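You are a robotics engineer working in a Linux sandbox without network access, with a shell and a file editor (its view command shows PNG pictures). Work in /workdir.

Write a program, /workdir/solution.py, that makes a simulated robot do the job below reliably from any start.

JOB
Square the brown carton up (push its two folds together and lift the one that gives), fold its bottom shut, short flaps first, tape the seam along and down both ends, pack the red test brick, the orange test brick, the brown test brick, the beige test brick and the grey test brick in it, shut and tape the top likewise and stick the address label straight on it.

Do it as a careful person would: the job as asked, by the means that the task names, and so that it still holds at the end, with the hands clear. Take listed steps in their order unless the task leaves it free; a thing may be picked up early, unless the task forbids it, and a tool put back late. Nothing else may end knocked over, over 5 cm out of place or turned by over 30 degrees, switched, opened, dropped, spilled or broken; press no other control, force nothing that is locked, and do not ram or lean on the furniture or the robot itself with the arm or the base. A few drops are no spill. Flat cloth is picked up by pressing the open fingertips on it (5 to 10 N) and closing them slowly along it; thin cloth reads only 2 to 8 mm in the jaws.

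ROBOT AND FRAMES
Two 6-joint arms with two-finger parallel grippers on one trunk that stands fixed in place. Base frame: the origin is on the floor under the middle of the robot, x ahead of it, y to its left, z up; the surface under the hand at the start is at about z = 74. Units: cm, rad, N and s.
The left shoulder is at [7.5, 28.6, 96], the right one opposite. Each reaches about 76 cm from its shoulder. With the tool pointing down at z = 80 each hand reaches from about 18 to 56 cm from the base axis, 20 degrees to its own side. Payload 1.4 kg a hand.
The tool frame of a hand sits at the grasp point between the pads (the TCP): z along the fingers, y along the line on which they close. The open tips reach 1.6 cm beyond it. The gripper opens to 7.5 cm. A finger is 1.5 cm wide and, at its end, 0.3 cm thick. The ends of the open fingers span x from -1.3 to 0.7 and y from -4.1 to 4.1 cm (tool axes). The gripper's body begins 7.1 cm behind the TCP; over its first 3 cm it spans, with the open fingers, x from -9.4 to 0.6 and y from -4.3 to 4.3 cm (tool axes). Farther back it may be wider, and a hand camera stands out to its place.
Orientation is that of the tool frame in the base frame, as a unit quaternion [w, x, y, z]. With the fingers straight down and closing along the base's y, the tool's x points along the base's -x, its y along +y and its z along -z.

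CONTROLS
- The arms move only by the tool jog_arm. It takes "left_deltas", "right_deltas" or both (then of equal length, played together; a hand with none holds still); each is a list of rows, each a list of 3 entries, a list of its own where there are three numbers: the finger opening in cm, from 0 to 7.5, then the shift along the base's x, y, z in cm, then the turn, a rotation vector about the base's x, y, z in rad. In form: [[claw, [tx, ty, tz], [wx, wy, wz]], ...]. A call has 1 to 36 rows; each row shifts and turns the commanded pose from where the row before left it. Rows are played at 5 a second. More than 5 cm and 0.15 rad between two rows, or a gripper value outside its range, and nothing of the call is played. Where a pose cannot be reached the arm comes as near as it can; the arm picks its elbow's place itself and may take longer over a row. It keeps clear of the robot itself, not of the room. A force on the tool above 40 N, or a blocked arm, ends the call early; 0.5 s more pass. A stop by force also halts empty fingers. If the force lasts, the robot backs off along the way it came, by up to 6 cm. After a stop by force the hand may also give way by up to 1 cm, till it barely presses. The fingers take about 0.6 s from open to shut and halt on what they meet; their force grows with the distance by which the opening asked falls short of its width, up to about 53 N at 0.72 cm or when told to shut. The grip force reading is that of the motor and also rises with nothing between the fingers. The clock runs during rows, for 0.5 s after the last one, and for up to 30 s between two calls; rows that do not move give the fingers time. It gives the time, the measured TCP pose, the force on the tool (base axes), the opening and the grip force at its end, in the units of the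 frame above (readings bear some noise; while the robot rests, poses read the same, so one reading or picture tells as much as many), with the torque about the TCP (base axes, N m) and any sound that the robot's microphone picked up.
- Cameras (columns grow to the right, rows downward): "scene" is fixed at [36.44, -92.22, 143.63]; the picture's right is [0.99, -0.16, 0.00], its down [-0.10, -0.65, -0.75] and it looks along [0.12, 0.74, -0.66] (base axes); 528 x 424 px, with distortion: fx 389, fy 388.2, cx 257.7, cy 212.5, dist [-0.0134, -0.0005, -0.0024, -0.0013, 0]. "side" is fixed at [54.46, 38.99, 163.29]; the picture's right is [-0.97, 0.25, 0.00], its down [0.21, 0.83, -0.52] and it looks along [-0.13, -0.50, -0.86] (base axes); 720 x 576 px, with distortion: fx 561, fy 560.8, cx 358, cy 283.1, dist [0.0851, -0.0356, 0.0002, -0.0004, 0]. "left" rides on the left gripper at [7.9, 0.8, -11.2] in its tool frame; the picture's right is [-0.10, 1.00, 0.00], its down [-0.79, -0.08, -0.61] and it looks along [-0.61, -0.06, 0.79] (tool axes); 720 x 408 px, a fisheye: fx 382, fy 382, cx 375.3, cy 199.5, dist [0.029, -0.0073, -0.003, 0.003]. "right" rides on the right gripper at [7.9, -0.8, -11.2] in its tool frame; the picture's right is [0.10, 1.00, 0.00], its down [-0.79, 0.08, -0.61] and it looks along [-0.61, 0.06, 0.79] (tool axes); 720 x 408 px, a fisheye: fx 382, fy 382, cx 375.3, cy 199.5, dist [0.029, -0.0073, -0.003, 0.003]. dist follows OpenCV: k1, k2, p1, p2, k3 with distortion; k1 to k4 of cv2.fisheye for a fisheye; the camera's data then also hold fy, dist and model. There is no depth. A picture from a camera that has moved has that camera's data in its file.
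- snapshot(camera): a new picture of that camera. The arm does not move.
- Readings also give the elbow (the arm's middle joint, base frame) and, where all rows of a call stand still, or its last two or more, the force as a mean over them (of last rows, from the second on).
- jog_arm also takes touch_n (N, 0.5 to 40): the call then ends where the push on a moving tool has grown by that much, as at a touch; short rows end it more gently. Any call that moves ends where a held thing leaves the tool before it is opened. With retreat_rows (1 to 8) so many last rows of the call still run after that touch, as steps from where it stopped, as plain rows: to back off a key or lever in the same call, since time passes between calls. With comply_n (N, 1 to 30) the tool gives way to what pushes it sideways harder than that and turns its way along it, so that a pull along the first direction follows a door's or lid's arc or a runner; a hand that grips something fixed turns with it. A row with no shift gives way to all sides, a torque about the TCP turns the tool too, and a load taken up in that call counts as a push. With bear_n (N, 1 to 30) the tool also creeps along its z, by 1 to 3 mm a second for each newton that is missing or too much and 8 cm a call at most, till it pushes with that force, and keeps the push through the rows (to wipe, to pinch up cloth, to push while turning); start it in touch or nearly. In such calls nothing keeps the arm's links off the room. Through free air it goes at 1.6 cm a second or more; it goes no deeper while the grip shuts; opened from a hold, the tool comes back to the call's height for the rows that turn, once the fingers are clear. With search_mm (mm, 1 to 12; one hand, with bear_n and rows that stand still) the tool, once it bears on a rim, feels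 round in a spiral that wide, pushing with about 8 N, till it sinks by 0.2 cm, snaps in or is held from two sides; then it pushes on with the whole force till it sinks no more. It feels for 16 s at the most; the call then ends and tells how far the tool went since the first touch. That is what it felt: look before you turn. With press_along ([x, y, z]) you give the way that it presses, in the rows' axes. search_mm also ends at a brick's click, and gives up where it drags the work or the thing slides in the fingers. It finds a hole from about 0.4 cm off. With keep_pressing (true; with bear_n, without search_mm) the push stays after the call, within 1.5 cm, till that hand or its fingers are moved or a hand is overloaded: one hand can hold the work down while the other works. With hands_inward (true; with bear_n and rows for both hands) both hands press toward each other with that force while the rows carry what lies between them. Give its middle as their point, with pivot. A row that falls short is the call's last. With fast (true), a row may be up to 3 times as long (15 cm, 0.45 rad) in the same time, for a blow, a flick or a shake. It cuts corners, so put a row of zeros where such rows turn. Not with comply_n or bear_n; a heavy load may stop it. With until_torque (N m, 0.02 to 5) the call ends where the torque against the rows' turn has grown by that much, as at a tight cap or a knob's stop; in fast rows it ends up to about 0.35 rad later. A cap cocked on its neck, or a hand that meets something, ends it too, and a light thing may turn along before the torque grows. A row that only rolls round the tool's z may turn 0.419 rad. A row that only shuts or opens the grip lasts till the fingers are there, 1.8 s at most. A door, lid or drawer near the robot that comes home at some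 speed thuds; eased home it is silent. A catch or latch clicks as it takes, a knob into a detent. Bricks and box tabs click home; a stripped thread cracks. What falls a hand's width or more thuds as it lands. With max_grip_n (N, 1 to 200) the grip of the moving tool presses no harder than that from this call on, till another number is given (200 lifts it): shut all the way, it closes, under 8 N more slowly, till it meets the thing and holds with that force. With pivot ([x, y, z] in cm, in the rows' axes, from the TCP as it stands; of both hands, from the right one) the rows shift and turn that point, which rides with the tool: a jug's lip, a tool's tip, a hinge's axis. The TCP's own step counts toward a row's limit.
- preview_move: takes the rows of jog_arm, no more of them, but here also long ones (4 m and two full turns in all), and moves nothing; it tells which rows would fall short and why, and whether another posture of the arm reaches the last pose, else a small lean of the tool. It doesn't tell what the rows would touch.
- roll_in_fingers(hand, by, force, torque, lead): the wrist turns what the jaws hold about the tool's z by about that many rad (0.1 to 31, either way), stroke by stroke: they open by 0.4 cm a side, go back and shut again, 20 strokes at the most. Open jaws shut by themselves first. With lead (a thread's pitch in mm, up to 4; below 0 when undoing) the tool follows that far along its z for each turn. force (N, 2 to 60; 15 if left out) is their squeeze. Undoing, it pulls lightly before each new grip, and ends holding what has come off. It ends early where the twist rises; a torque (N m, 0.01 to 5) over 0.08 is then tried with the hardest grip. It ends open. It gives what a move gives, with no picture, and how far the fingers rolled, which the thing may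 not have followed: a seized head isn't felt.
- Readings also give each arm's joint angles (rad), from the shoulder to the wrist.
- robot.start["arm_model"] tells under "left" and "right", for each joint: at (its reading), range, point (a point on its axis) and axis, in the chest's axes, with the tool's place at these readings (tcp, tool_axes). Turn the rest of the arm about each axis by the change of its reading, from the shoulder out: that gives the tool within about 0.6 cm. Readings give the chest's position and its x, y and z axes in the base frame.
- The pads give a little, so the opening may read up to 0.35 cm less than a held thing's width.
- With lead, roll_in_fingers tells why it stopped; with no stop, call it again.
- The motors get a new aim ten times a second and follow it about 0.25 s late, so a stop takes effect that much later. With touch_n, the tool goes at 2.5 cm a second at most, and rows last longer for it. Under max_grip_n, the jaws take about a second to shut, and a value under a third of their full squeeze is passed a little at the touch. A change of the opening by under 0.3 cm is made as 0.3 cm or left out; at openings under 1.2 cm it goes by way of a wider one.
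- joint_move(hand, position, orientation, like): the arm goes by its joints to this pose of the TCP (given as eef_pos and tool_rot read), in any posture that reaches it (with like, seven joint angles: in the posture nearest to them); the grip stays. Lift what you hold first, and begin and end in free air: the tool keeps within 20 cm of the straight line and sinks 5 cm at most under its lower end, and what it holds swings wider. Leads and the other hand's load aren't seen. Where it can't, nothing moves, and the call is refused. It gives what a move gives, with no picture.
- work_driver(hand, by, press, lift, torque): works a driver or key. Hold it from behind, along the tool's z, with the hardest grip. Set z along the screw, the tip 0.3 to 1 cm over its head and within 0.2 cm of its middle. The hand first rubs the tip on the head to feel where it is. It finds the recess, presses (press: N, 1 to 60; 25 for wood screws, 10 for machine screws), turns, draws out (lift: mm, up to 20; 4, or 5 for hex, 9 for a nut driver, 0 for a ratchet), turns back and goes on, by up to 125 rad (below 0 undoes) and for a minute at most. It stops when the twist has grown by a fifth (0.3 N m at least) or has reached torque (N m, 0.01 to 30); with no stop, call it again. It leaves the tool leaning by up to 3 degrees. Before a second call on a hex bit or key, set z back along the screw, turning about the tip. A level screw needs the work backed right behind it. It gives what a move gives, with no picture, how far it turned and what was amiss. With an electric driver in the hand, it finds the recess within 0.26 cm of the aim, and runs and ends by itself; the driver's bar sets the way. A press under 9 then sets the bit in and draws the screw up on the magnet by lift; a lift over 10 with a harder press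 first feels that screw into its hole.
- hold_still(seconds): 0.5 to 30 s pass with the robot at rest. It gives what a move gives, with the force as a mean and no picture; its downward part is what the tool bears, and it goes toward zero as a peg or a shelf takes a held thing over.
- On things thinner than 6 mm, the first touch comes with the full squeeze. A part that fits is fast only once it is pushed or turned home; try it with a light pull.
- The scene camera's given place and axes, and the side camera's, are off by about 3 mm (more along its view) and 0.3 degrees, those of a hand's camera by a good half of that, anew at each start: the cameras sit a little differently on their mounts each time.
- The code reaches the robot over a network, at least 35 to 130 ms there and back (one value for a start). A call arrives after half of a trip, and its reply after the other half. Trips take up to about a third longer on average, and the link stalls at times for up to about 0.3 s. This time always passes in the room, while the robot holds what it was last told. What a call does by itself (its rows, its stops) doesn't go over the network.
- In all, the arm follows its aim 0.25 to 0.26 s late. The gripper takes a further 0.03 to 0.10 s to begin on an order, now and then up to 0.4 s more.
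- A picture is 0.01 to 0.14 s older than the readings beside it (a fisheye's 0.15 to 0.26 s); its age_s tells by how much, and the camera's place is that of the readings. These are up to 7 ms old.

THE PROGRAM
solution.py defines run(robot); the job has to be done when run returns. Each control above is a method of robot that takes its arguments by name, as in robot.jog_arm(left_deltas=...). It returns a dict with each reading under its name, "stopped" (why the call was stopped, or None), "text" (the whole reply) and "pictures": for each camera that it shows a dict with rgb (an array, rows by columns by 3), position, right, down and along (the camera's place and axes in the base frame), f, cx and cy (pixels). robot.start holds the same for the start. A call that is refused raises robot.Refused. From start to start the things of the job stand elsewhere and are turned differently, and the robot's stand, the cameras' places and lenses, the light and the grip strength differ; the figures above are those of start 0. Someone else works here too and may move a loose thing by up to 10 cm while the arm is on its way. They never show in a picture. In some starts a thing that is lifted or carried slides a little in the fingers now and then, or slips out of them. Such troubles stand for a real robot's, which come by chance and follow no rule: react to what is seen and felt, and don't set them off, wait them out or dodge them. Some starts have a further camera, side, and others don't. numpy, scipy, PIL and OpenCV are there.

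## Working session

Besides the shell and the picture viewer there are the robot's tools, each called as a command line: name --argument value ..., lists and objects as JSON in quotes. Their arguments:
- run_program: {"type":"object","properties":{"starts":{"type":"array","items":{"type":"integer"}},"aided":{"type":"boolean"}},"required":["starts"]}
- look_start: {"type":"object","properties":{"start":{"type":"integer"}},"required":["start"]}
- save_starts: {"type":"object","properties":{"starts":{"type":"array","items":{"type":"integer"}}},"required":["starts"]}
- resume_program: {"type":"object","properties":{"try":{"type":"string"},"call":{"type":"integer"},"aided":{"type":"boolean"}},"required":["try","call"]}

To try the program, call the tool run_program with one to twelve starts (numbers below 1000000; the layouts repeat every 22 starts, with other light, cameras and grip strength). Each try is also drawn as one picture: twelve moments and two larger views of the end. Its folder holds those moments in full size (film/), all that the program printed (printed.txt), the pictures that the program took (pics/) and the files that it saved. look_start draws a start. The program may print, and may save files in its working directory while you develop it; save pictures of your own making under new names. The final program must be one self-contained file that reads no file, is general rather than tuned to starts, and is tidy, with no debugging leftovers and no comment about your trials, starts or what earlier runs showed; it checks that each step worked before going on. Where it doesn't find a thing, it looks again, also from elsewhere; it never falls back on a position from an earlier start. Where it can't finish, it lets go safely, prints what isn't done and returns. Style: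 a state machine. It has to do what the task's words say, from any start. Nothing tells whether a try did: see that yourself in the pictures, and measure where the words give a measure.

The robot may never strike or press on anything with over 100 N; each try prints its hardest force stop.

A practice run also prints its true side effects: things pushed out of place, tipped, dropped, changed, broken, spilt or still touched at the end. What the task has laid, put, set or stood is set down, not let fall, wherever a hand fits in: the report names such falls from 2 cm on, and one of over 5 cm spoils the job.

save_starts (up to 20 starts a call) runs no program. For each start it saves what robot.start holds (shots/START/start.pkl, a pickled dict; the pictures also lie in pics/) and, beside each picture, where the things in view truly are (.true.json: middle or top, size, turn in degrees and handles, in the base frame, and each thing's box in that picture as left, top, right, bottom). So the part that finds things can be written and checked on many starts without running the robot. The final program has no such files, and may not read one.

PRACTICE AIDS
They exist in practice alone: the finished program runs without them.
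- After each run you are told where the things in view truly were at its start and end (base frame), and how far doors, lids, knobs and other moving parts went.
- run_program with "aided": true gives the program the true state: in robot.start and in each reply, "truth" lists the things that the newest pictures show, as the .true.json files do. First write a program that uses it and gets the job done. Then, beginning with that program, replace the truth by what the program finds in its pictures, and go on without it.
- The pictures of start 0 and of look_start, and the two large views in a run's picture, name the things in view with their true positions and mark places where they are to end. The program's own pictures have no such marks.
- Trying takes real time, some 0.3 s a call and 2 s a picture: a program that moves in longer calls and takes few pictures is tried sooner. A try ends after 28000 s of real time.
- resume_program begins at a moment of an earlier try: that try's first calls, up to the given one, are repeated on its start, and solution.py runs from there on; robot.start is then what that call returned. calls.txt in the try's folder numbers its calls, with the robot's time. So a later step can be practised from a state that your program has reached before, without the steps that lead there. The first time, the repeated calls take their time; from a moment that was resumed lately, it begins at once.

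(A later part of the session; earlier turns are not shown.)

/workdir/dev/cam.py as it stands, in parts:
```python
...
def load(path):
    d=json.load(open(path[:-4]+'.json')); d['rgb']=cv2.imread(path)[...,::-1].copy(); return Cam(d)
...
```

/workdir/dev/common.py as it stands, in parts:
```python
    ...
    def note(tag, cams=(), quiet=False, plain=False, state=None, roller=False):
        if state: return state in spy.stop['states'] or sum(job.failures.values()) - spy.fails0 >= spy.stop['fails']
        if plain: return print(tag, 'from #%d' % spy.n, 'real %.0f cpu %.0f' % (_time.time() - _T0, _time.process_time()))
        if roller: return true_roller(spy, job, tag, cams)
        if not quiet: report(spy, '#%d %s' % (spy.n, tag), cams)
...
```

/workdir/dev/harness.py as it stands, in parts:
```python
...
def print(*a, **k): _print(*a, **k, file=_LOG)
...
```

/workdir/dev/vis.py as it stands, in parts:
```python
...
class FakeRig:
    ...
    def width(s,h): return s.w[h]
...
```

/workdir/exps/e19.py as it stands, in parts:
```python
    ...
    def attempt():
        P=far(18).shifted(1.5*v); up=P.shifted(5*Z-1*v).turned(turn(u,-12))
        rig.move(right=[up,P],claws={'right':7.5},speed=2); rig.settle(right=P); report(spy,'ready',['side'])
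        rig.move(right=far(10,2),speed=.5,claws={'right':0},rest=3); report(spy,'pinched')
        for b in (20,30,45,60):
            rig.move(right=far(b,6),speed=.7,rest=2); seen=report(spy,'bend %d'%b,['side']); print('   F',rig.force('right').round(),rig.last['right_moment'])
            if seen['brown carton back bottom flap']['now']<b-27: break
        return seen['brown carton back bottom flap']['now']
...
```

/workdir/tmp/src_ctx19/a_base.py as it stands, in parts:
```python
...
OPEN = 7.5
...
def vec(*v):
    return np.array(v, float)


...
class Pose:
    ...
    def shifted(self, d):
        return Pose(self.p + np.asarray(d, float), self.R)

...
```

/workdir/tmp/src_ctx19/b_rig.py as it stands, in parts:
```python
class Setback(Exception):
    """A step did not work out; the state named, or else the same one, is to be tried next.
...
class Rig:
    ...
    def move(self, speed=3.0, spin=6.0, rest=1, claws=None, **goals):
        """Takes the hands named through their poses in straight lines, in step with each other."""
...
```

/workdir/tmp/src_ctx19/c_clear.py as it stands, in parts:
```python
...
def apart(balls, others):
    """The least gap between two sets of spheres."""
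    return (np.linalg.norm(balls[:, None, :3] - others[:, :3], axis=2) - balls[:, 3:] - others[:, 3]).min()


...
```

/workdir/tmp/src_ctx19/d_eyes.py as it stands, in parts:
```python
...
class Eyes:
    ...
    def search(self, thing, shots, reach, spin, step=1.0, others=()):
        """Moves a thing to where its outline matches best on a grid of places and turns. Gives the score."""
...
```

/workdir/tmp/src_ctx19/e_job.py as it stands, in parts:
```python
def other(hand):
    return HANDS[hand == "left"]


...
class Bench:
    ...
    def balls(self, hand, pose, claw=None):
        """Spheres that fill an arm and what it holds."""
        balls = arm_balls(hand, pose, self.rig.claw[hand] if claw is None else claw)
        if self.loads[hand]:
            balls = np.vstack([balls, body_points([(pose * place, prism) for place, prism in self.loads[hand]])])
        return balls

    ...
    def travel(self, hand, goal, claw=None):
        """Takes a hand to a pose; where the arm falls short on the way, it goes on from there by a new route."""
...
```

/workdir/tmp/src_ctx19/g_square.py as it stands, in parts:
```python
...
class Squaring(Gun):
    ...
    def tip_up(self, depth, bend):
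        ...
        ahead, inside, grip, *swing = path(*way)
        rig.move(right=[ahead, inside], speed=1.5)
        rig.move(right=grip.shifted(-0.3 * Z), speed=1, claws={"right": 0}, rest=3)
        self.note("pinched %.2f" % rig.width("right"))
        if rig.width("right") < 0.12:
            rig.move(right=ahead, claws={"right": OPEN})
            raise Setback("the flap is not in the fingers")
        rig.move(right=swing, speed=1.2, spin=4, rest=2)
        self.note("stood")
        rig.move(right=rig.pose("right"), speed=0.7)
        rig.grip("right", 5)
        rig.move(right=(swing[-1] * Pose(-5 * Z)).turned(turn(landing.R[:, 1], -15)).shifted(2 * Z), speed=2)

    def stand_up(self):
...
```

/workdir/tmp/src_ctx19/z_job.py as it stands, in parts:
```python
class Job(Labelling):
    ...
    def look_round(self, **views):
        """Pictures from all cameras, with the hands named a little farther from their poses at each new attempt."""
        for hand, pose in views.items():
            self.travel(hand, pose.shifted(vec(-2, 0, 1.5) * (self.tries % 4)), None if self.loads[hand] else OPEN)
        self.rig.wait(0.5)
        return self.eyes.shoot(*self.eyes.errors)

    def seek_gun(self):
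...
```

View /workdir/runs/080_start266/film.png

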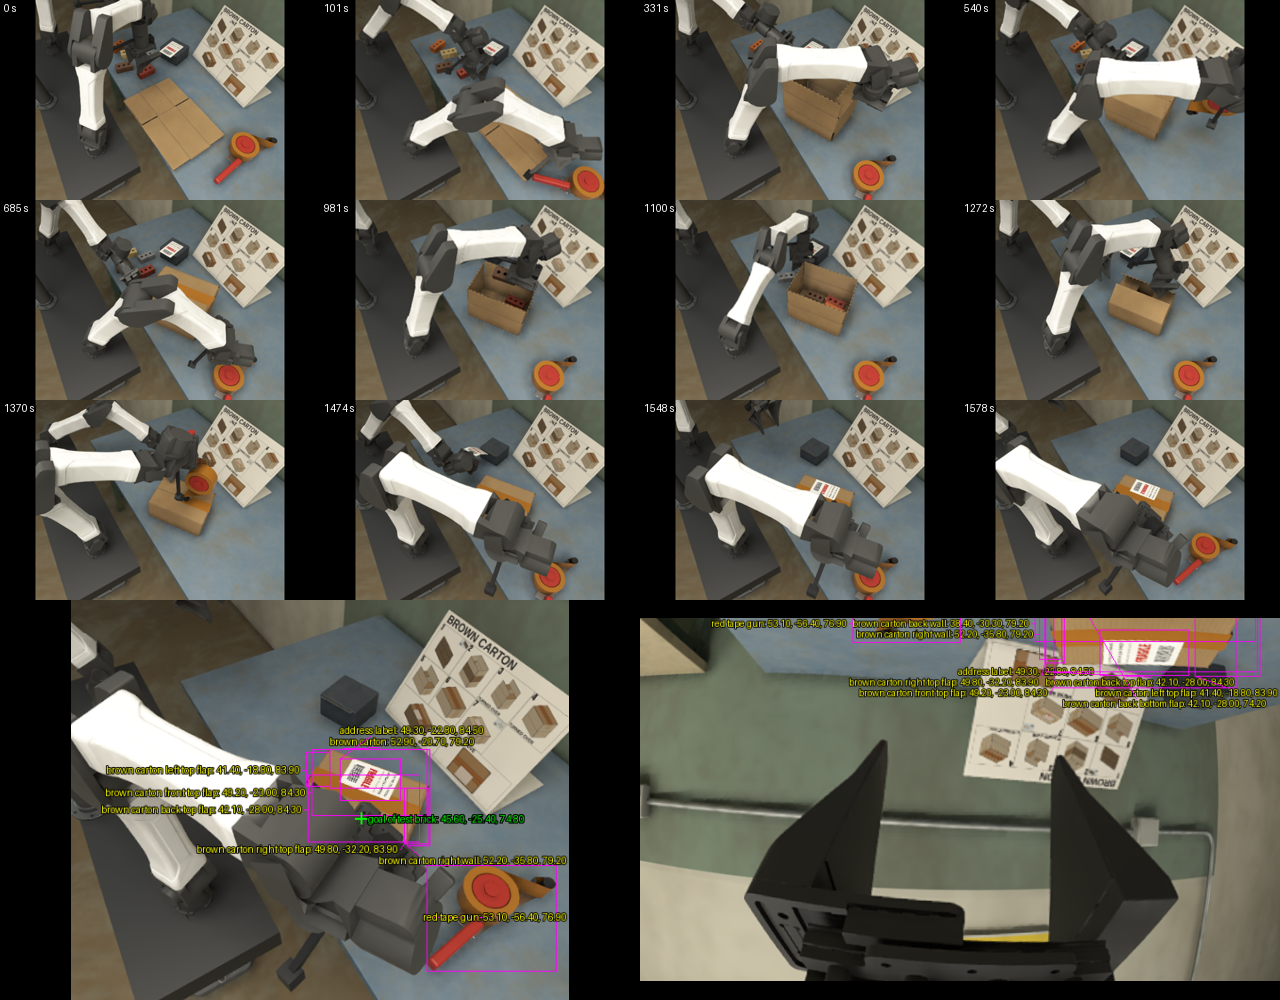

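```bash
cd /workdir && dev/ol 080_start266 330 'from #377' 'from #412' | head -70
```

```text
== pack t840 from #377 real 1480 cpu 77
   TRUE #377 pack brown (1, 4, -2.4, 0) row 1 1.00 lw 88; carton [52.8, -20.4, 79.2] yaw -57.0 tilt 90
#381 t855 joi r p[35.2 13.3 99.6] F[ 1.  1. -3.] w6.47 
   look [(384, 'right')] ('brown',) True 64/64 [ 33.9  12.5 -11.5] moved [-0.5 -0.   0.2]
#387 t864 jog r p[32.1 12.3 81.7] F[ 1. -0. -1.] w0.00 stopped in row 4 (right hand): the held thing left the tool; the commanded pose is now the measured one
   TRUE #388 picked brown w0.00 lw 88; carton [52.8, -20.4, 79.2] yaw -57.0 tilt 90
pack: the brick is not in the hand
== seek_bricks t866 from #389 real 1518 cpu 77
   TRUE #389 travel left -1.7 via 0 lw 88; carton [52.8, -20.4, 79.2] yaw -57.0 tilt 90
   TRUE #390 travel left -1.7 via 0 lw 88; carton [52.8, -20.4, 79.2] yaw -57.0 tilt 90
   TRUE #391 travel left -1.7 via 0 lw 88; carton [52.8, -20.4, 79.2] yaw -57.0 tilt 90
seek_bricks: the left arm did not get through
== seek_bricks t872 from #392 real 1524 cpu 78
   TRUE #393 travel right 0.3 via 0 lw 88; carton [52.8, -20.4, 79.2] yaw -57.0 tilt 90
   TRUE #394 travel right 0.1 via 0 lw 88; carton [52.8, -20.4, 79.2] yaw -57.0 tilt 90
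   TRUE #395 travel right -0.0 via 0 lw 88; carton [52.8, -20.4, 79.2] yaw -57.0 tilt 90
seek_bricks: the right arm did not get through
== seek_bricks t891 from #396 real 1557 cpu 89
   TRUE #396 travel left -2.7 via 0 lw 88; carton [52.8, -20.4, 79.2] yaw -57.0 tilt 90
   TRUE #397 travel left -2.7 via 0 lw 88; carton [52.8, -20.4, 79.2] yaw -57.0 tilt 90
   TRUE #398 travel left -2.7 via 0 lw 88; carton [52.8, -20.4, 79.2] yaw -57.0 tilt 90
seek_bricks: the left arm did not get through
== seek_bricks t895 from #399 real 1562 cpu 89
   TRUE #399 travel left 1.3 via 1 lw 88; carton [52.8, -20.4, 79.2] yaw -57.0 tilt 90
   look [(404, 'scene'), (405, 'left'), (406, 'right'), (410, 'scene'), (411, 'left'), (412, 'right')] (True,) True 480/534 [ 45.1 -24.8  33.1  94.    0.8   4.2   1.1   1.4] moved [ 0.  -0.   0.1]
== pack t932 from #412 real 1621 cpu 98
```

```bash
cd /workdir && dev/ol 080_start279 300 'stage_gun.*from #91' 'from #118' | head -40; dev/ol 080_start284 300 'from #70' 'from #108' | head -40
```

```text
== stage_gun t202 from #91 real 382 cpu 36
   look [(95, 'right')] gun_shape True 60/70 [ 48.2 -72.   -0. ] moved [0.2 0.2 0.1]
#98 t218 jog r p[ 39.9 -75.3  83. ] F[-0.  0. -0.] w0.00 stopped in row 9 (right hand): the held thing left the tool; the commanded pose is now the measured one
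stage_gun: the tape gun is not in the hand
== seek_gun t221 from #101 real 407 cpu 36
== stage_gun t226 from #106 real 420 cpu 39
   look [(109, 'right')] gun_shape True 55/70 [ 47.9 -72.2  -1.2] moved [-0.6 -0.5 -0.9]
   look [(118, 'right')] gun_shape True 60/70 [ 43.1 -60.3  29.7] moved [ 0.1 -0.3 -0.3]
== crease_flaps t248 from #118 real 457 cpu 39
== stand_up t162 from #70 real 316 cpu 33
   TRUE #70 way 1 0 -2 29 9 lw 82
   look [(73, 'left'), (74, 'scene')] tube_shape True 255/267 [44.7 -9.3 22.8 81.3] moved [ 0.   0.1 -0. ]
   TRUE #76 pinched 0.27 kbf -18; lw 80; carton [42.6, -10.1, 75.1] yaw -67.0 tilt 7
   TRUE #78 stood kbf 16; lw 77; carton [36.4, -27.8, 87.6] yaw -57.0 tilt 90
   look [(85, 'scene'), (86, 'left'), (87, 'right')] (False,) False 282/545 [ 43.5 -26.   33.   85.    0.    0.    0.    0. ] moved [0. 0. 0.]
stand_up: the carton does not stand at the work place
== seek_carton t195 from #87 real 376 cpu 38
   look [(91, 'scene'), (92, 'left'), (93, 'right')] tube_shape False 42/262 [ 43.5 -26.   33.    2. ] moved [0. 0. 0.]
   look [(91, 'scene'), (92, 'left'), (93, 'right')] tube_shape False 67/381 [ 43.5 -26.   33.   40. ] moved [0. 0. 0.]
   look [(91, 'scene'), (92, 'left'), (93, 'right')] tube_shape False 79/404 [ 43.5 -26.   33.   85. ] moved [0. 0. 0.]
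   look [(91, 'scene'), (92, 'left'), (93, 'right')] (False,) True 410/462 [ 43.8 -24.8  31.2  78.2   3.5   5.    0.2  -2.6] moved [ 0.3  1.2 -1.8]
== stage_gun t202 from #93 real 399 cpu 49
== crease_flaps t202 from #93 real 399 cpu 49
   look [(97, 'scene'), (98, 'left'), (99, 'right')] (False,) True 308/342 [ 43.8 -24.7  30.9  78.2   2.4   6.   -0.   -3. ] moved [-0.   0.1 -0.3]
   TRUE #101 pinched 0.27 lw 77; carton [35.3, -28.3, 87.6] yaw -58.0 tilt 90
   TRUE #103 rolled kbf -7; rbf 45; carton [35.9, -28.6, 89.1] yaw -60.0 tilt 94
   TRUE #105 creased kbf -4; fbf -4; lbf 45; lw 83; rbf 47; carton [35.8, -28.8, 89.3] yaw -64.0 tilt 96
== short_flaps t242 from #108 real 470 cpu 51
```

```bash
cd /workdir && cat tmp/t22.py; python3 tmp/t22.py 080_start266 387 388 389 390 391 392 393 394 395 396 397 398 399 400 401 402 403 2>&1 | cut -c1-420; cat src/c_clear.py
```

```text
import pickle,sys
m,s=pickle.load(open('runs/%s/ckpt.pkl'%sys.argv[1],'rb'))
for n in map(int,sys.argv[2:]):
    l=pickle.loads(s[n])['last']
    print(n,[t[:420] for t in l['text'].split('\n') if not t.startswith(('left_','chest','right_g','right_m','right_t','right_elbow','time'))])
387 ['right_eef_pos: [32.1, 12.31, 81.69]', 'right_wrist_force: [1.2, -0.2, -0.6]', 'right_joint angles: [1.124, 0.955, 0.0, 1.089, 1.082, 1.627, -1.799]', "right joints allow a turn about the tool's z of: [1.222, -0.175]", 'stops so far: 2', 'stopped in row 4 (right hand): the held thing left the tool; the commanded pose is now the measured one']
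388 ['right_eef_pos: [32.1, 12.3, 81.7]', 'right_wrist_force: [0.6, 0.0, -0.7]', 'right_joint angles: [1.124, 0.955, 0.0, 1.089, 1.084, 1.628, -1.799]', "left joints allow a turn about the tool's z of: [0.349, -3.84]", 'stops so far: 2']
389 ['right_eef_pos: [32.04, 12.44, 81.82]', 'right_wrist_force: [1.6, 1.4, -1.8]', 'right_joint angles: [1.126, 0.953, 0.0, 1.086, 1.084, 1.628, -1.798]', "right joints allow a turn about the tool's z of: [1.047, -0.175]", 'stops so far: 2']
390 ['left hand out of reach, approached as far as the arm can: row 16 (row 16: the arm would meet the other arm; short by 1.5 cm and 0.052 rad)', 'right_eef_pos: [32.02, 12.48, 81.86]', 'right_wrist_force: [0.8, 0.0, -1.7]', 'right_joint angles: [1.126, 0.953, 0.0, 1.086, 1.084, 1.628, -1.798]', "left joints allow a turn about the tool's z of: [0.0, -2.269]", 'stops so far: 2']
391 ['left hand out of reach, approached as far as the arm can: row 1 (row 1: the arm would meet the other arm; short by 1.0 cm and 0.035 rad)', 'right_eef_pos: [32.02, 12.48, 81.87]', 'right_wrist_force: [1.1, 0.9, -2.3]', 'right_joint angles: [1.126, 0.953, 0.0, 1.086, 1.084, 1.628, -1.798]', "left joints allow a turn about the tool's z of: [0.0, -2.269]", 'stops so far: 2']
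392 ['left hand out of reach, approached as far as the arm can: row 1 (row 1: the arm would meet the other arm; short by 1.0 cm and 0.035 rad)', 'right_eef_pos: [32.02, 12.47, 81.9]', 'right_wrist_force: [0.8, 0.8, -1.5]', 'right_joint angles: [1.126, 0.953, 0.0, 1.086, 1.084, 1.628, -1.798]', "left joints allow a turn about the tool's z of: [0.0, -2.269]", 'stops so far: 2']
393 ['right_eef_pos: [32.01, 12.53, 81.96]', 'right_wrist_force: [0.5, 0.4, -1.5]', 'right_joint angles: [1.127, 0.951, 0.0, 1.086, 1.084, 1.628, -1.798]', "left joints allow a turn about the tool's z of: [0.524, -3.665]", 'stops so far: 2']
394 ['right_eef_pos: [33.95, 10.06, 83.59]', 'right_wrist_force: [4.3, 8.7, 0.5]', 'right_joint angles: [1.066, 0.904, 0.0, 1.107, 1.094, 1.614, -1.62]', 'right hand out of reach, approached as far as the arm can: row 4 (row 4: the arm would meet the other arm; short by 0.5 cm and 0.035 rad)', "right joints allow a turn about the tool's z of: [0.0, -0.349]", 'stops so far: 2']
395 ['right_eef_pos: [33.96, 10.03, 83.58]', 'right_wrist_force: [3.0, 6.0, 0.0]', 'right_joint angles: [1.066, 0.902, 0.0, 1.107, 1.094, 1.614, -1.62]', 'right hand out of reach, approached as far as the arm can: row 1 (row 1: the arm would meet the other arm; short by 1.0 cm and 0.07 rad)', "right joints allow a turn about the tool's z of: [0.0, -0.349]", 'stops so far: 2']
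396 ['right_eef_pos: [33.97, 10.01, 83.59]', 'right_wrist_force: [3.2, 5.7, 0.4]', 'right_joint angles: [1.066, 0.902, 0.0, 1.107, 1.094, 1.614, -1.62]', 'right hand out of reach, approached as far as the arm can: row 1 (row 1: the arm would meet the other arm; short by 1.0 cm and 0.07 rad)', "right joints allow a turn about the tool's z of: [0.0, -0.349]", 'stops so far: 2']
397 ['left hand out of reach, approached as far as the arm can: row 9 (row 9: the arm would meet the other arm; short by 0.8 cm and 0.087 rad)', 'right_eef_pos: [33.95, 10.02, 83.59]', 'right_wrist_force: [1.8, 5.8, -0.5]', 'right_joint angles: [1.066, 0.902, 0.0, 1.108, 1.094, 1.614, -1.62]', "left joints allow a turn about the tool's z of: [0.175, -2.967]", 'stops so far: 2']
398 ['left hand out of reach, approached as far as the arm can: row 1 (row 1: the arm would meet the other arm; short by 0.8 cm and 0.087 rad)', 'right_eef_pos: [33.95, 10.01, 83.59]', 'right_wrist_force: [3.1, 5.3, -0.6]', 'right_joint angles: [1.066, 0.902, 0.0, 1.108, 1.094, 1.614, -1.62]', "left joints allow a turn about the tool's z of: [0.175, -2.967]", 'stops so far: 2']
399 ['left hand out of reach, approached as far as the arm can: row 1 (row 1: the arm would meet the other arm; short by 0.7 cm and 0.087 rad)', 'right_eef_pos: [33.95, 10.01, 83.6]', 'right_wrist_force: [2.5, 5.8, -0.8]', 'right_joint angles: [1.066, 0.902, 0.0, 1.108, 1.094, 1.614, -1.62]', "left joints allow a turn about the tool's z of: [0.175, -2.967]", 'stops so far: 2']
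400 ['right_eef_pos: [33.96, 9.99, 83.61]', 'right_wrist_force: [3.2, 6.2, -0.2]', 'right_joint angles: [1.065, 0.901, 0.0, 1.108, 1.094, 1.614, -1.618]', "left joints allow a turn about the tool's z of: [0.524, -3.665]", 'stops so far: 2']
401 ['right_eef_pos: [38.34, -11.38, 106.56]', 'right_wrist_force: [3.7, 2.2, 2.7]', 'right_joint angles: [0.443, 0.25, 0.0, 1.213, 1.292, 1.443, 0.19]', "right joints allow a turn about the tool's z of: [1.92, -2.269]", 'stops so far: 2']
402 ['right_eef_pos: [34.39, -22.96, 109.08]', 'right_wrist_force: [3.1, -1.0, 4.1]', 'right_joint angles: [-0.014, -0.305, 0.0, 1.782, 1.196, 1.382, 1.576]', "right joints allow a turn about the tool's z of: [0.349, -3.84]", 'stops so far: 2']
403 ['right_eef_pos: [34.38, -22.95, 109.08]', 'right_wrist_force: [2.2, -0.7, 2.5]', 'right_joint angles: [-0.014, -0.305, 0.0, 1.782, 1.196, 1.382, 1.576]', 'stops so far: 2']


class Block:
    """An upright or tilted box that the hands keep clear of."""

    def __init__(self, pose, size):
        self.pose, self.half = pose, np.asarray(size, float) / 2

    def distance(self, points):
        q = np.abs(self.pose.inv()(points)) - self.half
        return np.linalg.norm(np.maximum(q, 0), axis=-1) + np.minimum(q.max(-1), 0)


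def blocks_of(parts):
    """A block round each of a thing's parts."""
    return [Block(pose * Pose((prism.corners.min(0) + prism.corners.max(0)) / 2), np.ptp(prism.corners, axis=0)) for pose, prism in parts]


@lru_cache(maxsize=64)
def finger_balls(opening):
    """Spheres (x, y, z, radius) in the tool frame that fill the two wedge-shaped fingers."""
    balls = []
    for t in np.linspace(0, 1, 9):
        r = 0.15 + 1.2 * t
        for x in np.linspace(0.7 - r, -1.3 - 8.1 * t + r, 2 + int(4 * t)):
            balls += [(x, side * (opening / 2 + r), 1.45 - 8.4 * t, r) for side in (1, -1)]
    return np.array(balls)


def arm_balls(hand, pose, opening):
    """Spheres in the base frame that fill the fingers, the hand, its camera, the wrist and the forearm."""
    arm = ARMS[hand]
    own = [(x, y, -8.6, 1.6) for x in (-7.9, -5.6, -3.2, -0.9) for y in (-2.8, 0, 2.8)]
    own += [(-4.4, 0, z, 3.1) for z in (-11.5, -14)]
    own += [(x, -0.1 * arm.sign * x, -11.8, 0.7) for x in np.linspace(0, 7, 6)] + [(8.6, -0.8 * arm.sign, -12.1, 2.0)]
    balls = np.vstack([finger_balls(opening), own])
    balls[:, :3] = pose(balls[:, :3])
    _, axes, at = arm.chain(arm.solve(pose)[0])
    up, fore = -arm.sign * axes[4], unit(turn(axes[2], arm.FORE_TILT) @ (at[3] - at[2]))
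    rest = [(*at[4], 3.6), (*(at[4] + 4 * up), 3.4), (*(at[4] + 7.5 * up), 3.0), (*at[3], 4.0)]
    rest += [(*(at[3] - t * fore), 3.2) for t in np.linspace(4, 24, 6)]
    rest += [(*(at[1] + t * (at[2] - at[1])), 4.2) for t in np.linspace(0, 1, 7)]
    return np.vstack([balls, rest])


def clearance(balls, blocks):
    """The least gap between spheres and blocks."""
    return min(((block.distance(balls[:, :3]) - balls[:, 3]).min() for block in blocks), default=np.inf)


def apart(balls, others):
    """The least gap between two sets of spheres."""
    return (np.linalg.norm(balls[:, None, :3] - others[:, :3], axis=2) - balls[:, 3:] - others[:, 3]).min()


PLATE = Block(Pose((3.5, 0, 87)), (27, 88, 5))  # the arms' own mounting plate


def ease(hand, *poses):
    """The least margin, in degrees, to the arm's limits; a cm of room to the robot's own body counts as five."""
    worst = ARMS[hand].margin(*poses)
    for pose in poses:
        balls = arm_balls(hand, pose, 3)
        worst = min(worst, 5 * min(apart(balls[:-13], balls[-7:]), clearance(balls[:-7], [PLATE]) - 1))
    return worst
```

```bash
cd /workdir && for r in 080_start266 080_start276 080_start279 080_start284 077_start280; do echo "---- $r"; sed -n '/^== open_carton/,/^== square/p' runs/$r/log.txt | cut -c1-200 | grep -v "^   look" | head -34; done
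```

```text
---- 080_start266
== open_carton t95 from #40 real 209 cpu 32
   TRUE #51 th 2 carton [45.2, -25.4, 74.3] yaw -83.0 tilt 1
   TRUE #52 th 10 carton [45.1, -25.4, 74.8] yaw -84.0 tilt 2
   TRUE #53 th 42 carton [45.4, -24.9, 77.5] yaw -82.0 tilt 15
   TRUE #53 closer 1.8 carton [45.4, -24.9, 77.5] yaw -82.0 tilt 15
   TRUE #54 th 2 carton [45.2, -25.4, 74.3] yaw -83.0 tilt 1; pe gun [50.5, -67.3, 76.9] yaw -46.0 tilt 0
open_carton: the carton did not open
== open_carton t135 from #58 real 268 cpu 32
   TRUE #69 th 1 carton [45.5, -26.7, 74.2] yaw -84.0 tilt 0; pe gun [50.5, -67.3, 76.9] yaw -46.0 tilt 0
   TRUE #70 th 9 carton [45.5, -26.7, 74.7] yaw -84.0 tilt 3; pe gun [50.5, -67.3, 76.9] yaw -46.0 tilt 0
   TRUE #71 th 42 lw 39; carton [45.7, -26.7, 74.2] yaw -83.0 tilt 0
   TRUE #71 closer 3.7 lw 39; carton [45.7, -26.7, 74.2] yaw -83.0 tilt 0
   TRUE #72 th 77 lw 78; carton [45.7, -26.8, 74.3] yaw -83.0 tilt 0
   TRUE #73 th 35 lw 30; carton [45.5, -26.7, 74.2] yaw -84.0 tilt 0
== square t169 from #74 real 317 cpu 33
---- 080_start276
== open_carton t89 from #40 real 198 cpu 30
   TRUE #50 th 2 carton [43.7, -28.7, 74.3] yaw -88.0 tilt 0; pe gun [44.3, -73.4, 76.9] yaw 1.0 tilt 0
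   TRUE #51 th 10 carton [43.7, -28.6, 74.8] yaw -88.0 tilt 2; pe gun [44.3, -73.4, 76.9] yaw 1.0 tilt 0
   TRUE #52 th 42 carton [44.1, -28.1, 77.5] yaw -86.0 tilt 16
   TRUE #52 closer 1.8 carton [44.1, -28.1, 77.5] yaw -86.0 tilt 16
   TRUE #53 th 2 carton [43.7, -28.7, 74.3] yaw -88.0 tilt 1; pe gun [44.3, -73.4, 76.9] yaw 1.0 tilt 0
open_carton: the carton did not open
== open_carton t128 from #57 real 255 cpu 31
   TRUE #67 th 2 carton [44.0, -28.8, 74.2] yaw -89.0 tilt 0; pe gun [44.3, -73.4, 76.9] yaw 1.0 tilt 0
   TRUE #68 th 10 carton [44.0, -28.8, 74.8] yaw -89.0 tilt 3; pe gun [44.3, -73.4, 76.9] yaw 1.0 tilt 0
   TRUE #69 th 42 lw 41; carton [44.4, -28.9, 74.2] yaw -87.0 tilt 0
   TRUE #69 closer 3.9 lw 41; carton [44.4, -28.9, 74.2] yaw -87.0 tilt 0
   TRUE #70 th 77 lw 78; carton [44.4, -29.0, 74.3] yaw -87.0 tilt 1
   TRUE #71 th 35 lw 31; carton [44.1, -28.9, 74.2] yaw -89.0 tilt 0
== square t160 from #72 real 302 cpu 32
---- 080_start279
== open_carton t92 from #41 real 204 cpu 30
   TRUE #52 th 2 carton [45.6, -23.6, 74.2] yaw -84.0 tilt 0
   TRUE #53 th 10 carton [45.5, -23.6, 74.8] yaw -84.0 tilt 3
   TRUE #54 th 42 lw 41; carton [45.9, -23.5, 74.2] yaw -82.0 tilt 0
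   TRUE #54 closer 4.0 lw 41; carton [45.9, -23.5, 74.2] yaw -82.0 tilt 0
   TRUE #55 th 77 lw 80; carton [45.8, -23.7, 74.3] yaw -83.0 tilt 0
   TRUE #56 th 35 lw 32; carton [45.6, -23.6, 74.2] yaw -84.0 tilt 0
== square t130 from #57 real 258 cpu 31
---- 080_start284
== open_carton t91 from #40 real 201 cpu 30
   TRUE #50 th 2 carton [45.0, -12.6, 74.2] yaw -67.0 tilt 0
   TRUE #51 th 10 carton [44.9, -12.6, 74.7] yaw -67.0 tilt 2
   TRUE #52 th 42 lw 40; carton [45.3, -12.4, 74.2] yaw -65.0 tilt 0
   TRUE #52 closer 3.6 lw 40; carton [45.3, -12.4, 74.2] yaw -65.0 tilt 0
   TRUE #53 th 77 lw 78; carton [45.3, -12.6, 74.3] yaw -66.0 tilt 1
   TRUE #54 th 35 lw 30; carton [45.0, -12.6, 74.2] yaw -67.0 tilt 0
== square t126 from #55 real 256 cpu 31
---- 077_start280
== open_carton t79 from #40 real 158 cpu 17
   TRUE #50 th 1 carton [42.2, -30.7, 74.4] yaw -70.0 tilt 1; pe gun [44.8, -72.5, 76.9] yaw 2.0 tilt 0
   TRUE #51 th 9 carton [42.2, -30.6, 74.9] yaw -70.0 tilt 2; pe gun [44.8, -72.5, 76.9] yaw 2.0 tilt 0
   TRUE #52 th 42 carton [42.1, -30.2, 77.6] yaw -70.0 tilt 15
   TRUE #52 closer 1.6 carton [42.1, -30.2, 77.6] yaw -70.0 tilt 15
   TRUE #53 th 1 carton [42.2, -30.7, 74.2] yaw -70.0 tilt 0; pe gun [44.8, -72.5, 76.9] yaw 2.0 tilt 0
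open_carton: the carton did not open
== open_carton t122 from #57 real 210 cpu 18
   TRUE #68 th 2 carton [43.4, -30.5, 74.3] yaw -73.0 tilt 0; pe gun [44.8, -72.5, 76.9] yaw 2.0 tilt 0
   TRUE #69 th 10 carton [43.4, -30.5, 74.8] yaw -73.0 tilt 2; pe gun [44.8, -72.5, 76.9] yaw 2.0 tilt 0
   TRUE #70 th 42 carton [43.4, -30.1, 77.4] yaw -72.0 tilt 15
   TRUE #70 closer 1.5 carton [43.4, -30.1, 77.4] yaw -72.0 tilt 15
   TRUE #71 th 2 carton [43.4, -30.6, 74.3] yaw -73.0 tilt 0; pe gun [44.8, -72.5, 76.9] yaw 2.0 tilt 0
open_carton: the carton did not open
== open_carton t160 from #75 real 257 cpu 19
   TRUE #86 th 2 carton [43.8, -31.2, 74.2] yaw -74.0 tilt 0; pe gun [44.8, -72.5, 76.9] yaw 2.0 tilt 0
   TRUE #87 th 10 carton [43.8, -31.1, 74.8] yaw -73.0 tilt 3; pe gun [44.8, -72.5, 76.9] yaw 2.0 tilt 0
   TRUE #88 th 42 lw 38; carton [44.0, -31.1, 74.2] yaw -73.0 tilt 0
   TRUE #88 closer 3.5 lw 38; carton [44.0, -31.1, 74.2] yaw -73.0 tilt 0
   TRUE #89 th 77 lw 76; carton [44.2, -31.2, 74.3] yaw -72.0 tilt 0
   TRUE #90 th 35 lw 31; carton [43.9, -31.1, 74.2] yaw -73.0 tilt 0
== square t196 from #91 real 309 cpu 20
== open_carton t246 from #114 real 373 cpu 23
   TRUE #125 th 4 carton [43.2, -32.2, 74.6] yaw -67.0 tilt 2
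#126 t266 jog l p[ 38.1 -19.8  77.4] F[-1.  0.  1.] w0.00 | r p[ 48.9 -53.   77.4] F[-0.  1. -1.] w0.00 stops so far: 1, the hardest at 40 N // stopped in row 6 (left hand): the force on the tool pass
open_carton: the hands were stopped at the folds
#127 t267 jog l p[ 38.3 -20.5  78. ] F[-2.  3. -0.] w2.48 stops so far: 1, the hardest at 40 N
#128 t269 jog l p[ 36.5 -18.5  83.5] F[ 5. -6. -2.] w2.48 stops so far: 1, the hardest at 40 N
#129 t270 jog r p[ 49.  -52.9  77.4] F[ 0. -0. -2.] w2.48 stops so far: 1, the hardest at 40 N
#130 t272 jog r p[ 47.5 -54.2  83.9] F[ 0. -0. -3.] w2.48 stops so far: 1, the hardest at 40 N
== open_carton t272 from #130 real 407 cpu 24
#131 t274 jog l p[ 37.4 -17.6  85. ] F[-1.  1.  0.] w7.49 stops so far: 1, the hardest at 40 N
#132 t276 jog r p[ 49.4 -56.   84.2] F[10. -8. -0.] w7.49 stops so far: 1, the hardest at 40 N
#133 t277 jog r p[ 51.1 -57.2  88.6] F[ 4. -4.  1.] w7.49 stops so far: 1, the hardest at 40 N
```

```bash
cd /workdir && for f in runs/0[5-8]*/log.txt; do awk -v f=$f '/^== /{st=$2} /held thing left/{print f, st, substr($0,1,130)}' $f; done | awk '{print $2}' | sort | uniq -c; for f in runs/0[5-8]*/log.txt; do awk -v f=$f '/^== /{st=$2} /held thing left/{print f, st, substr($0,1,150)}' $f; done | grep -v "shut_flaps\|square\|open_carton" | sed 's/runs.//; s/.log.txt//; s/stopped in//; s/the held thing.*//' | tail -50
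```

```text
      1 #35
      2 long_flaps
      1 pack
      2 put_brick
      5 seek_carton
      4 shut_flaps
      1 stage_gun
     31 tape
051_start4  #35 t56 jog l p[36.  24.  88.8] F[-0.  0.  0.] w0.00  row 7 (left hand): 
063_start126 long_flaps #132 t316 jog l p[ 45.5  -6.9 106.2] F[0. 1. 0.] w0.00  row 13 (left hand): 
063_start132 long_flaps #138 t336 jog l p[ 45.2  -6.4 103. ] F[-0.  0. -0.] w0.00  row 14 (left hand): 
073_start203 tape #201 t447 jog l p[ 38.1 -24.1  93.8] F[-5.  7. -2.] w5.47  row 8 (left hand): 
073_start203 seek_carton #254 t562 jog l p[ 38.9 -26.7  93.8] F[-1.  1.  0.] w5.47  row 6 (left hand): 
073_start203 seek_carton #398 t895 jog l p[ 39.5 -24.9  94.1] F[ 2. -1. -0.] w5.47 heard: snap // stops so far: 1 //  row 6 (left hand): 
073_start209 tape #179 t427 jog l p[ 37.6 -16.6  92.2] F[0. 0. 0.] w5.51  row 6 (left hand): 
073_start209 tape #238 t572 jog l p[ 37.5 -15.9  94.7] F[ 0.  0. -1.] w5.47  row 9 (left hand): 
073_start209 tape #298 t718 jog l p[ 39.4 -17.   94.2] F[-0. -0.  1.] w5.47  row 9 (left hand): 
073_start209 tape #378 t916 jog l p[ 37.5 -15.1  94. ] F[-1.  1. -0.] w5.51  row 9 (left hand): 
073_start212 tape #172 t391 jog r p[ 33.8 -72.1  77.1] F[-2.  6.  3.] w2.18  row 1 (left hand): 
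073_start212 tape #190 t437 jog l p[ 40.9 -17.2 105.6] F[ 7. -1.  3.] w5.46  row 14 (left hand): 
073_start216 tape #185 t421 jog l p[ 35.9 -16.5  95.2] F[ 0. -0. -0.] w5.45  row 9 (left hand): 
073_start216 tape #246 t560 jog l p[ 35.9 -16.7  94.9] F[-0.  1.  0.] w5.45  row 9 (left hand): 
073_start216 tape #305 t698 jog l p[ 35.9 -16.8  95. ] F[-0. -0. -0.] w5.45  row 9 (left hand): 
073_start216 tape #370 t857 jog l p[ 35.6 -16.6  94.9] F[ 0. -0.  0.] w5.45  row 9 (left hand): 
073_start216 tape #434 t1010 jog l p[ 35.9 -16.9  95.3] F[-0. -0. -0.] w5.45  row 9 (left hand): 
074_start225 tape #187 t426 jog l p[ 38.5 -23.4  94.4] F[-0.  1.  1.] w5.51 | r p[ 55.3 -52.4 102. ] F[-7.  8. -7.] w2.18  row 11 (left hand): 
074_start225 tape #341 t814 jog r p[ 33.2 -73.8  77.1] F[-2.  2.  0.] w2.18  row 4 (left hand): 
074_start225 put_brick #498 t1178 jog r p[48.4 -9.7 91.8] F[-10.  -4.  -3.] w0.00 stops so far: 1 //  row 5 (right hand): 
075_start248 tape #225 t500 jog r p[ 56.3 -45.1 108.7] F[ 0.  0. -2.] w2.18 stops so far: 1 //  row 1 (left hand): 
075_start253 put_brick #265 t603 jog r p[47.1  4.8 96.5] F[-1.  0. -1.] w0.00  row 5 (right hand): 
075_start256 tape #526 t1191 jog l p[ 39.1 -16.6  84.4] F[1. 3. 2.] w5.51 | r p[ 58.2 -44.7  95.4] F[-0. -1. -1.] w2.18 heard: rip //  row 13 (left hand): the
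075_start256 tape #527 t1194 jog l p[ 39.1 -16.6  84.4] F[-9. 13. 14.] w5.51 | r p[ 58.6 -44.2  96.6] F[ 12. -13.  -5.] w2.18 heard: rip, snap, rip //  row 6 
075_start256 tape #528 t1195 jog l p[ 39.1 -16.6  84.4] F[-1.  2.  2.] w5.51 | r p[ 58.6 -44.4  96.2] F[ 0. -0. -2.] w2.18 heard: snap, rip, snap, rip //  row
075_start256 tape #529 t1197 jog l p[ 39.1 -16.6  84.4] F[0. 2. 1.] w5.51 | r p[ 58.4 -44.4  95.8] F[-0. -0. -2.] w2.18 heard: snap, rip //  row 3 (left hand)
075_start256 tape #530 t1198 jog l p[ 39.1 -16.6  84.4] F[-1.  2.  2.] w5.51 | r p[ 58.7 -44.6  96.2] F[-0. -0. -0.] w2.18 heard: snap, rip //  row 3 (left ha
075_start256 tape #531 t1200 jog l p[ 39.1 -16.7  84.4] F[-1.  3.  2.] w5.51 | r p[ 58.4 -44.4  95.6] F[-0. -0. -2.] w2.18 heard: snap, rip //  row 3 (left ha
075_start256 tape #532 t1201 jog l p[ 39.1 -16.7  84.6] F[2. 0. 0.] w5.51 | r p[ 58.4 -44.5  94.9] F[ 4. -4. -3.] w2.18 heard: rip //  row 3 (left hand): the 
075_start256 tape #533 t1203 jog l p[ 39.1 -16.7  84.4] F[0. 3. 2.] w5.51 | r p[ 58.6 -44.1  97.5] F[-0. -1. -1.] w2.18 heard: rip, snap, rip //  row 4 (left 
075_start256 tape #534 t1205 jog l p[ 39.1 -16.7  84.4] F[-0.  4.  2.] w5.51 | r p[ 58.5 -44.1  96.7] F[ 0. -1. -1.] w2.18  row 4 (left hand): 
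075_start256 tape #535 t1207 jog l p[ 39.1 -16.7  84.4] F[0. 3. 1.] w5.51 | r p[ 58.6 -44.   97.1] F[ 1. -1. -2.] w2.18 heard: snap, rip, snap, rip //  row 4 
075_start256 tape #536 t1208 jog l p[ 39.1 -16.7  84.4] F[0. 2. 2.] w5.51 | r p[ 58.7 -44.1  97.2] F[-2.  1. -2.] w2.18 heard: snap, rip, snap, rip //  row 4 
075_start256 tape #537 t1210 jog l p[ 39.1 -16.7  84.4] F[-1.  2.  2.] w5.51 | r p[ 58.6 -44.   97.2] F[ 0. -0. -1.] w2.18 heard: snap, rip, snap, rip //  row
075_start256 seek_carton #539 t1214 jog l p[ 39.1 -16.8  84.5] F[-1. -1.  0.] w5.51  row 2 (left hand): 
075_start256 seek_carton #540 t1216 jog l p[ 39.1 -16.8  84.5] F[-1.  0.  2.] w5.51 | r p[ 60.5 -47.4  96.3] F[ 0.  1. -2.] w2.18  row 2 (left hand): 
075_start256 seek_carton #542 t1219 jog l p[ 38.3 -15.6  88. ] F[ 0. -1. -1.] w5.48  row 4 (left hand): 
075_start256 tape #583 t1309 jog r p[ 34.4 -73.9  78. ] F[-1.  3. -2.] w2.18  row 5 (left hand): 
075_start256 tape #584 t1311 jog l p[ 39.4 -17.2  84.6] F[-1.  0.  1.] w5.51 | r p[ 34.1 -74.1  78.8] F[-0.  2. -3.] w2.18  row 5 (left hand): 
077_start280 tape #363 t813 jog r p[ 49.6 -62.8  93.4] F[-1.  1. -3.] w2.20 stops so far: 2, the hardest at 40 N //  row 15 (left hand): 
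080_start266 pack #387 t864 jog r p[32.1 12.3 81.7] F[ 1. -0. -1.] w0.00 stops so far: 2 //  row 4 (right hand): 
080_start279 stage_gun #98 t218 jog r p[ 39.9 -75.3  83. ] F[-0.  0. -0.] w0.00  row 9 (right hand): 
080_start284 tape #513 t1143 jog r p[ 37.  -66.1  76.1] F[ 0. -1.  0.] w2.19  row 3 (left hand): 
```

```bash
cd /workdir && python3 - <<'E'
p='src/z_job.py'; s=open(p).read()
s=s.replace('''        """Pictures from all cameras, with the hands named a little farther from their poses at each new attempt."""
        for hand, pose in views.items():
            self.travel(hand, pose.shifted(vec(-2, 0, 1.5) * (self.tries % 4)), None if self.loads[hand] else OPEN)
''','''        """Pictures from all cameras, with the hands named a little farther from their poses at each new attempt.

        The hand whose pose is farther from the other arm goes first."""
        for hand in sorted(views, key=lambda h: -min(apart(self.balls(h, views[h]), self.balls(other(h), self.rig.aim[other(h)])), 10)):
            self.travel(hand, views[hand].shifted(vec(-2, 0, 1.5) * (self.tries % 4)), None if self.loads[hand] else OPEN)
''')
open(p,'w').write(s)
p='src/g_square.py'; s=open(p).read()
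s=s.replace('''        self.note("stood")
        rig.move(right=rig.pose("right"), speed=0.7)
''','''        self.note("stood")
        if rig.width("right") < 0.12:
            raise Setback("the flap has slipped out of the fingers", "seek_carton")
        rig.move(right=rig.pose("right"), speed=0.7)
''')
open(p,'w').write(s)
E
cat dev/vis.py | head -80; for r in 080_start284 080_start266 080_start276 080_start279; do python3 - <<E
import pickle,re
m,s=pickle.load(open('/workdir/runs/$r/ckpt.pkl','rb'))
for l in open('/workdir/runs/$r/log.txt'):
    if ' stood ' in l:
        n=int(re.search(r'#(\d+)',l)[1]); print('$r',n,pickle.loads(s[n])['last']['right_grip_width'],l.strip()[:100])
E
done
```

```text
exec(open('/workdir/dev/layouts.py').read()); exec(open('/workdir/dev/dry.py').read().split('\n',1)[1])
import time
class FakeRig:
    def __init__(s,q,w): s.q,s.w=q,w
    def joints(s,h): return np.array(s.q[h],float)
    def width(s,h): return s.w[h]
    def pose(s,h): return ARMS[h].chain(s.joints(h)+ARMS[h].offsets)[0]
class FakeRobot:
    start={'pictures':{'scene':0,'side':0,'left':0,'right':0}}
def picture(path):
    d=json.load(open(path[:-4]+'.json')); d['rgb']=cv2.imread(path)[...,::-1].copy(); return d
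def start_eyes(s):
    st=pickle.load(open(f'/workdir/shots/{s}/start.pkl','rb')); rig=FakeRig({h:np.degrees(np.delete(st[h+'_joint angles'],2)) for h in HANDS},{h:7.5 for h in HANDS})
    for a in ARMS.values(): a.calibrate(np.zeros(9))
    e=Eyes(FakeRobot,rig); return e,{n:e.develop(n,st['pictures'][n]) for n in st['pictures']}
def overlay(shot,things,zoom=1,box=None,mask=True):
    im=shot.picture['rgb'][...,::-1].copy()
    if mask: im[shot.free<.5]=im[shot.free<.5]//2+np.uint8([60,0,60])
    x0,y0=0,0
    if box: x0,y0,x1,y1=box; im=im[y0:y1,x0:x1]
    im=cv2.resize(im,None,fx=zoom,fy=zoom,interpolation=cv2.INTER_CUBIC)
    allp=[t.parts() if hasattr(t,'parts') else t for t in things if t is not None]
    for i,parts in enumerate(allp):
        f=shot.edges(parts,[p for k,v in enumerate(allp) if k!=i for p in v],.3)
        if f is None: continue
        owner,local,n,off,w=f; P=np.array([parts[o][0](l) for o,l in zip(owner,local)]); u=shot.project(P)
        for a,o,ww,sc in zip(u,off,w,shot.scale(P)):
            good=ww>.3 and abs(o)<2.2*math.hypot(.6,.1*sc)
            cv2.circle(im,(int((a[0]-x0+.5)*zoom),int((a[1]-y0+.5)*zoom)),1,(0,255,0) if good else (0,0,255),-1)
    return im
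def sheet(ims,cols,path='/workdir/tmp/s.png'):
    h=max(i.shape[0] for i in ims); w=max(i.shape[1] for i in ims); ims=[cv2.copyMakeBorder(i,0,h-i.shape[0],0,w-i.shape[1],0) for i in ims]
    while len(ims)%cols: ims.append(np.zeros_like(ims[0]))
    cv2.imwrite(path,np.vstack([np.hstack(ims[i:i+cols]) for i in range(0,len(ims),cols)]))
def true_gun_numbers(t): return vec(*(vec(*t['handles'][0][:2])+turn(Z,t['yaw'])[:2,:2]@(12.95,2.6)),t['yaw'])
def true_flat(s):
    m,u=flat(s); c=m+8.5*u; return vec(c[0],c[1],math.degrees(math.atan2(u[1],u[0]))-90)
def true_things(s,e,shots):
    """Things at their true places; brick colours from the pictures."""
    tr=things(s); out=[Thing(flat_shape,true_flat(s))]
    for t in tr['bricks']:
        c=max(BRICK_COLOURS,key=lambda c:sum(sh.agreement(sh.probes(brick_shape(c,(*t['centre'][:2],t['yaw']))[:1],.8),np.zeros((1,3)))[0] for sh in shots))
        out.append(Thing(partial(brick_shape,c),(*t['centre'][:2],t['yaw'])))
    return out
def load_survey(s,run=52):
    data=pickle.load(open(glob.glob(f'/workdir/runs/{run:03d}_start{s}/survey.pkl')[0],'rb'))
    for a in ARMS.values(): a.calibrate(np.zeros(9))
    rig=FakeRig(None,None); rig.calibrate=lambda h,e: ARMS[h].calibrate(e)
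    e=Eyes(FakeRobot,rig); shots=[]; truth={}
    for name,p,q,w,t in data:
        p['rgb']=cv2.imdecode(p['png'],1); rig.q,rig.w=q,w; shots.append(e.develop(name,p))
        for x in (t['things'] if isinstance(t,dict) else t or []): truth[(x['name'],tuple(x.get('centre',())))]=x
    return e,shots,list(truth.values())
def true_survey(s):
    e,shots,tr=load_survey(s); e.errors,wb=pickle.load(open(f'/workdir/tmp/tcal{s}.pkl','rb'))
    for h in HANDS: ARMS[h].calibrate(e.errors[h][6:])
    for x,w in zip(shots,wb): x.wobble=w.copy(); x.pose=x.place(e.errors[x.name],x.wobble); x.mask_arms()
    return e,shots,tr
def layout(s):
    t=things(s); l=t['address label']; f=true_flat(s)
    bricks=[Block(level((*b['centre'],),b['yaw']),BRICK) for b in t['bricks']]
    feeder=Block(level((*l['centre'][:2],77.75),l['yaw']+90)*Pose((2.6,0,0)),(11.8,12,7.5))
    return level((*f[:2],TABLE),f[2]),bricks,feeder

def dry_job(s,**k):
    j,r=dry(**k); t=things(s); l=t['address label']
    j.carton=Thing(flat_shape,true_flat(s)); j.gun=Thing(gun_shape,pickle.load(open('/workdir/tmp/guns.pkl','rb'))[s]); j.gun_home=j.gun.numbers.copy(); j.label=Thing(label_shape,(*l['centre'][:2],l['yaw']+90))
    j.bricks={c:Thing(partial(brick_shape,c),(*b['centre'][:2],b['yaw'])) for c,b in zip(BRICK_COLOURS,t['bricks'])}
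    j.work_place=j.find_work_place(); j.look=lambda *a,**k: True; j.holds_gun=lambda: True; r.job=j; return j,r
_P=None
def fake_shot(hand,poses,w=7.5):
    global _P
    if _P is None: _P=pickle.load(open('/workdir/shots/4/start.pkl','rb'))['pictures']
    rig=FakeRig({h:NOMINAL[h].solve(poses[h])[0] for h in HANDS},{h:w for h in HANDS}); p=dict(_P[hand])
    if hand in HANDS:
        s=1 if hand=='left' else -1; C=poses[hand]*Pose((7.9,.8*s,-11.2),np.column_stack([(-.1*s,1,0),(-.79,-.08*s,-.61),(-.61,-.06*s,.79)]))
        p.update(position=C.p,right=C.R[:,0],down=C.R[:,1],along=C.R[:,2])
    x=Shot(hand,p,rig); x.pose=x.given; x.mask_arms(); return x
def visible(shot,parts):
    P=np.vstack([a(b.points) for a,b in parts]); return (shot.sample(shot.free,shot.project(P)[None])>.9).mean()
080_start284 78 0.27 TRUE #78 stood kbf 16; lw 77; carton [36.4, -27.8, 87.6] yaw -57.0 tilt 90
080_start284 276 0.27 TRUE #276 stood fbf 90; ftf 4; lw 88; rbf 90; carton [51.3, -20.5, 79.2] yaw -57.0 tilt 90
080_start266 99 0.26 TRUE #99 stood kbf 18; lw 76; carton [37.5, -27.0, 87.6] yaw -58.0 tilt 90
080_start266 318 0.26 TRUE #318 stood fbf 90; ftf 6; lbf 90; lw 88; carton [52.8, -20.4, 79.2] yaw -57.0 tilt 90
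080_start276 97 0.27 TRUE #97 stood kbf 17; ktf 4; lw 76; carton [36.4, -27.3, 87.7] yaw -57.0 tilt 90
080_start276 308 0.26 TRUE #308 stood fbf 90; ftf 4; lbf 90; lw 88; carton [51.8, -20.7, 79.2] yaw -55.0 tilt 90
080_start279 82 0.28 TRUE #82 stood kbf 16; lw 80; carton [37.0, -27.6, 87.6] yaw -57.0 tilt 90
080_start279 300 0.25 TRUE #300 stood fbf 90; ftf 4; lbf 90; lw 88; carton [52.1, -19.4, 79.2] yaw -55.0 tilt 90
```

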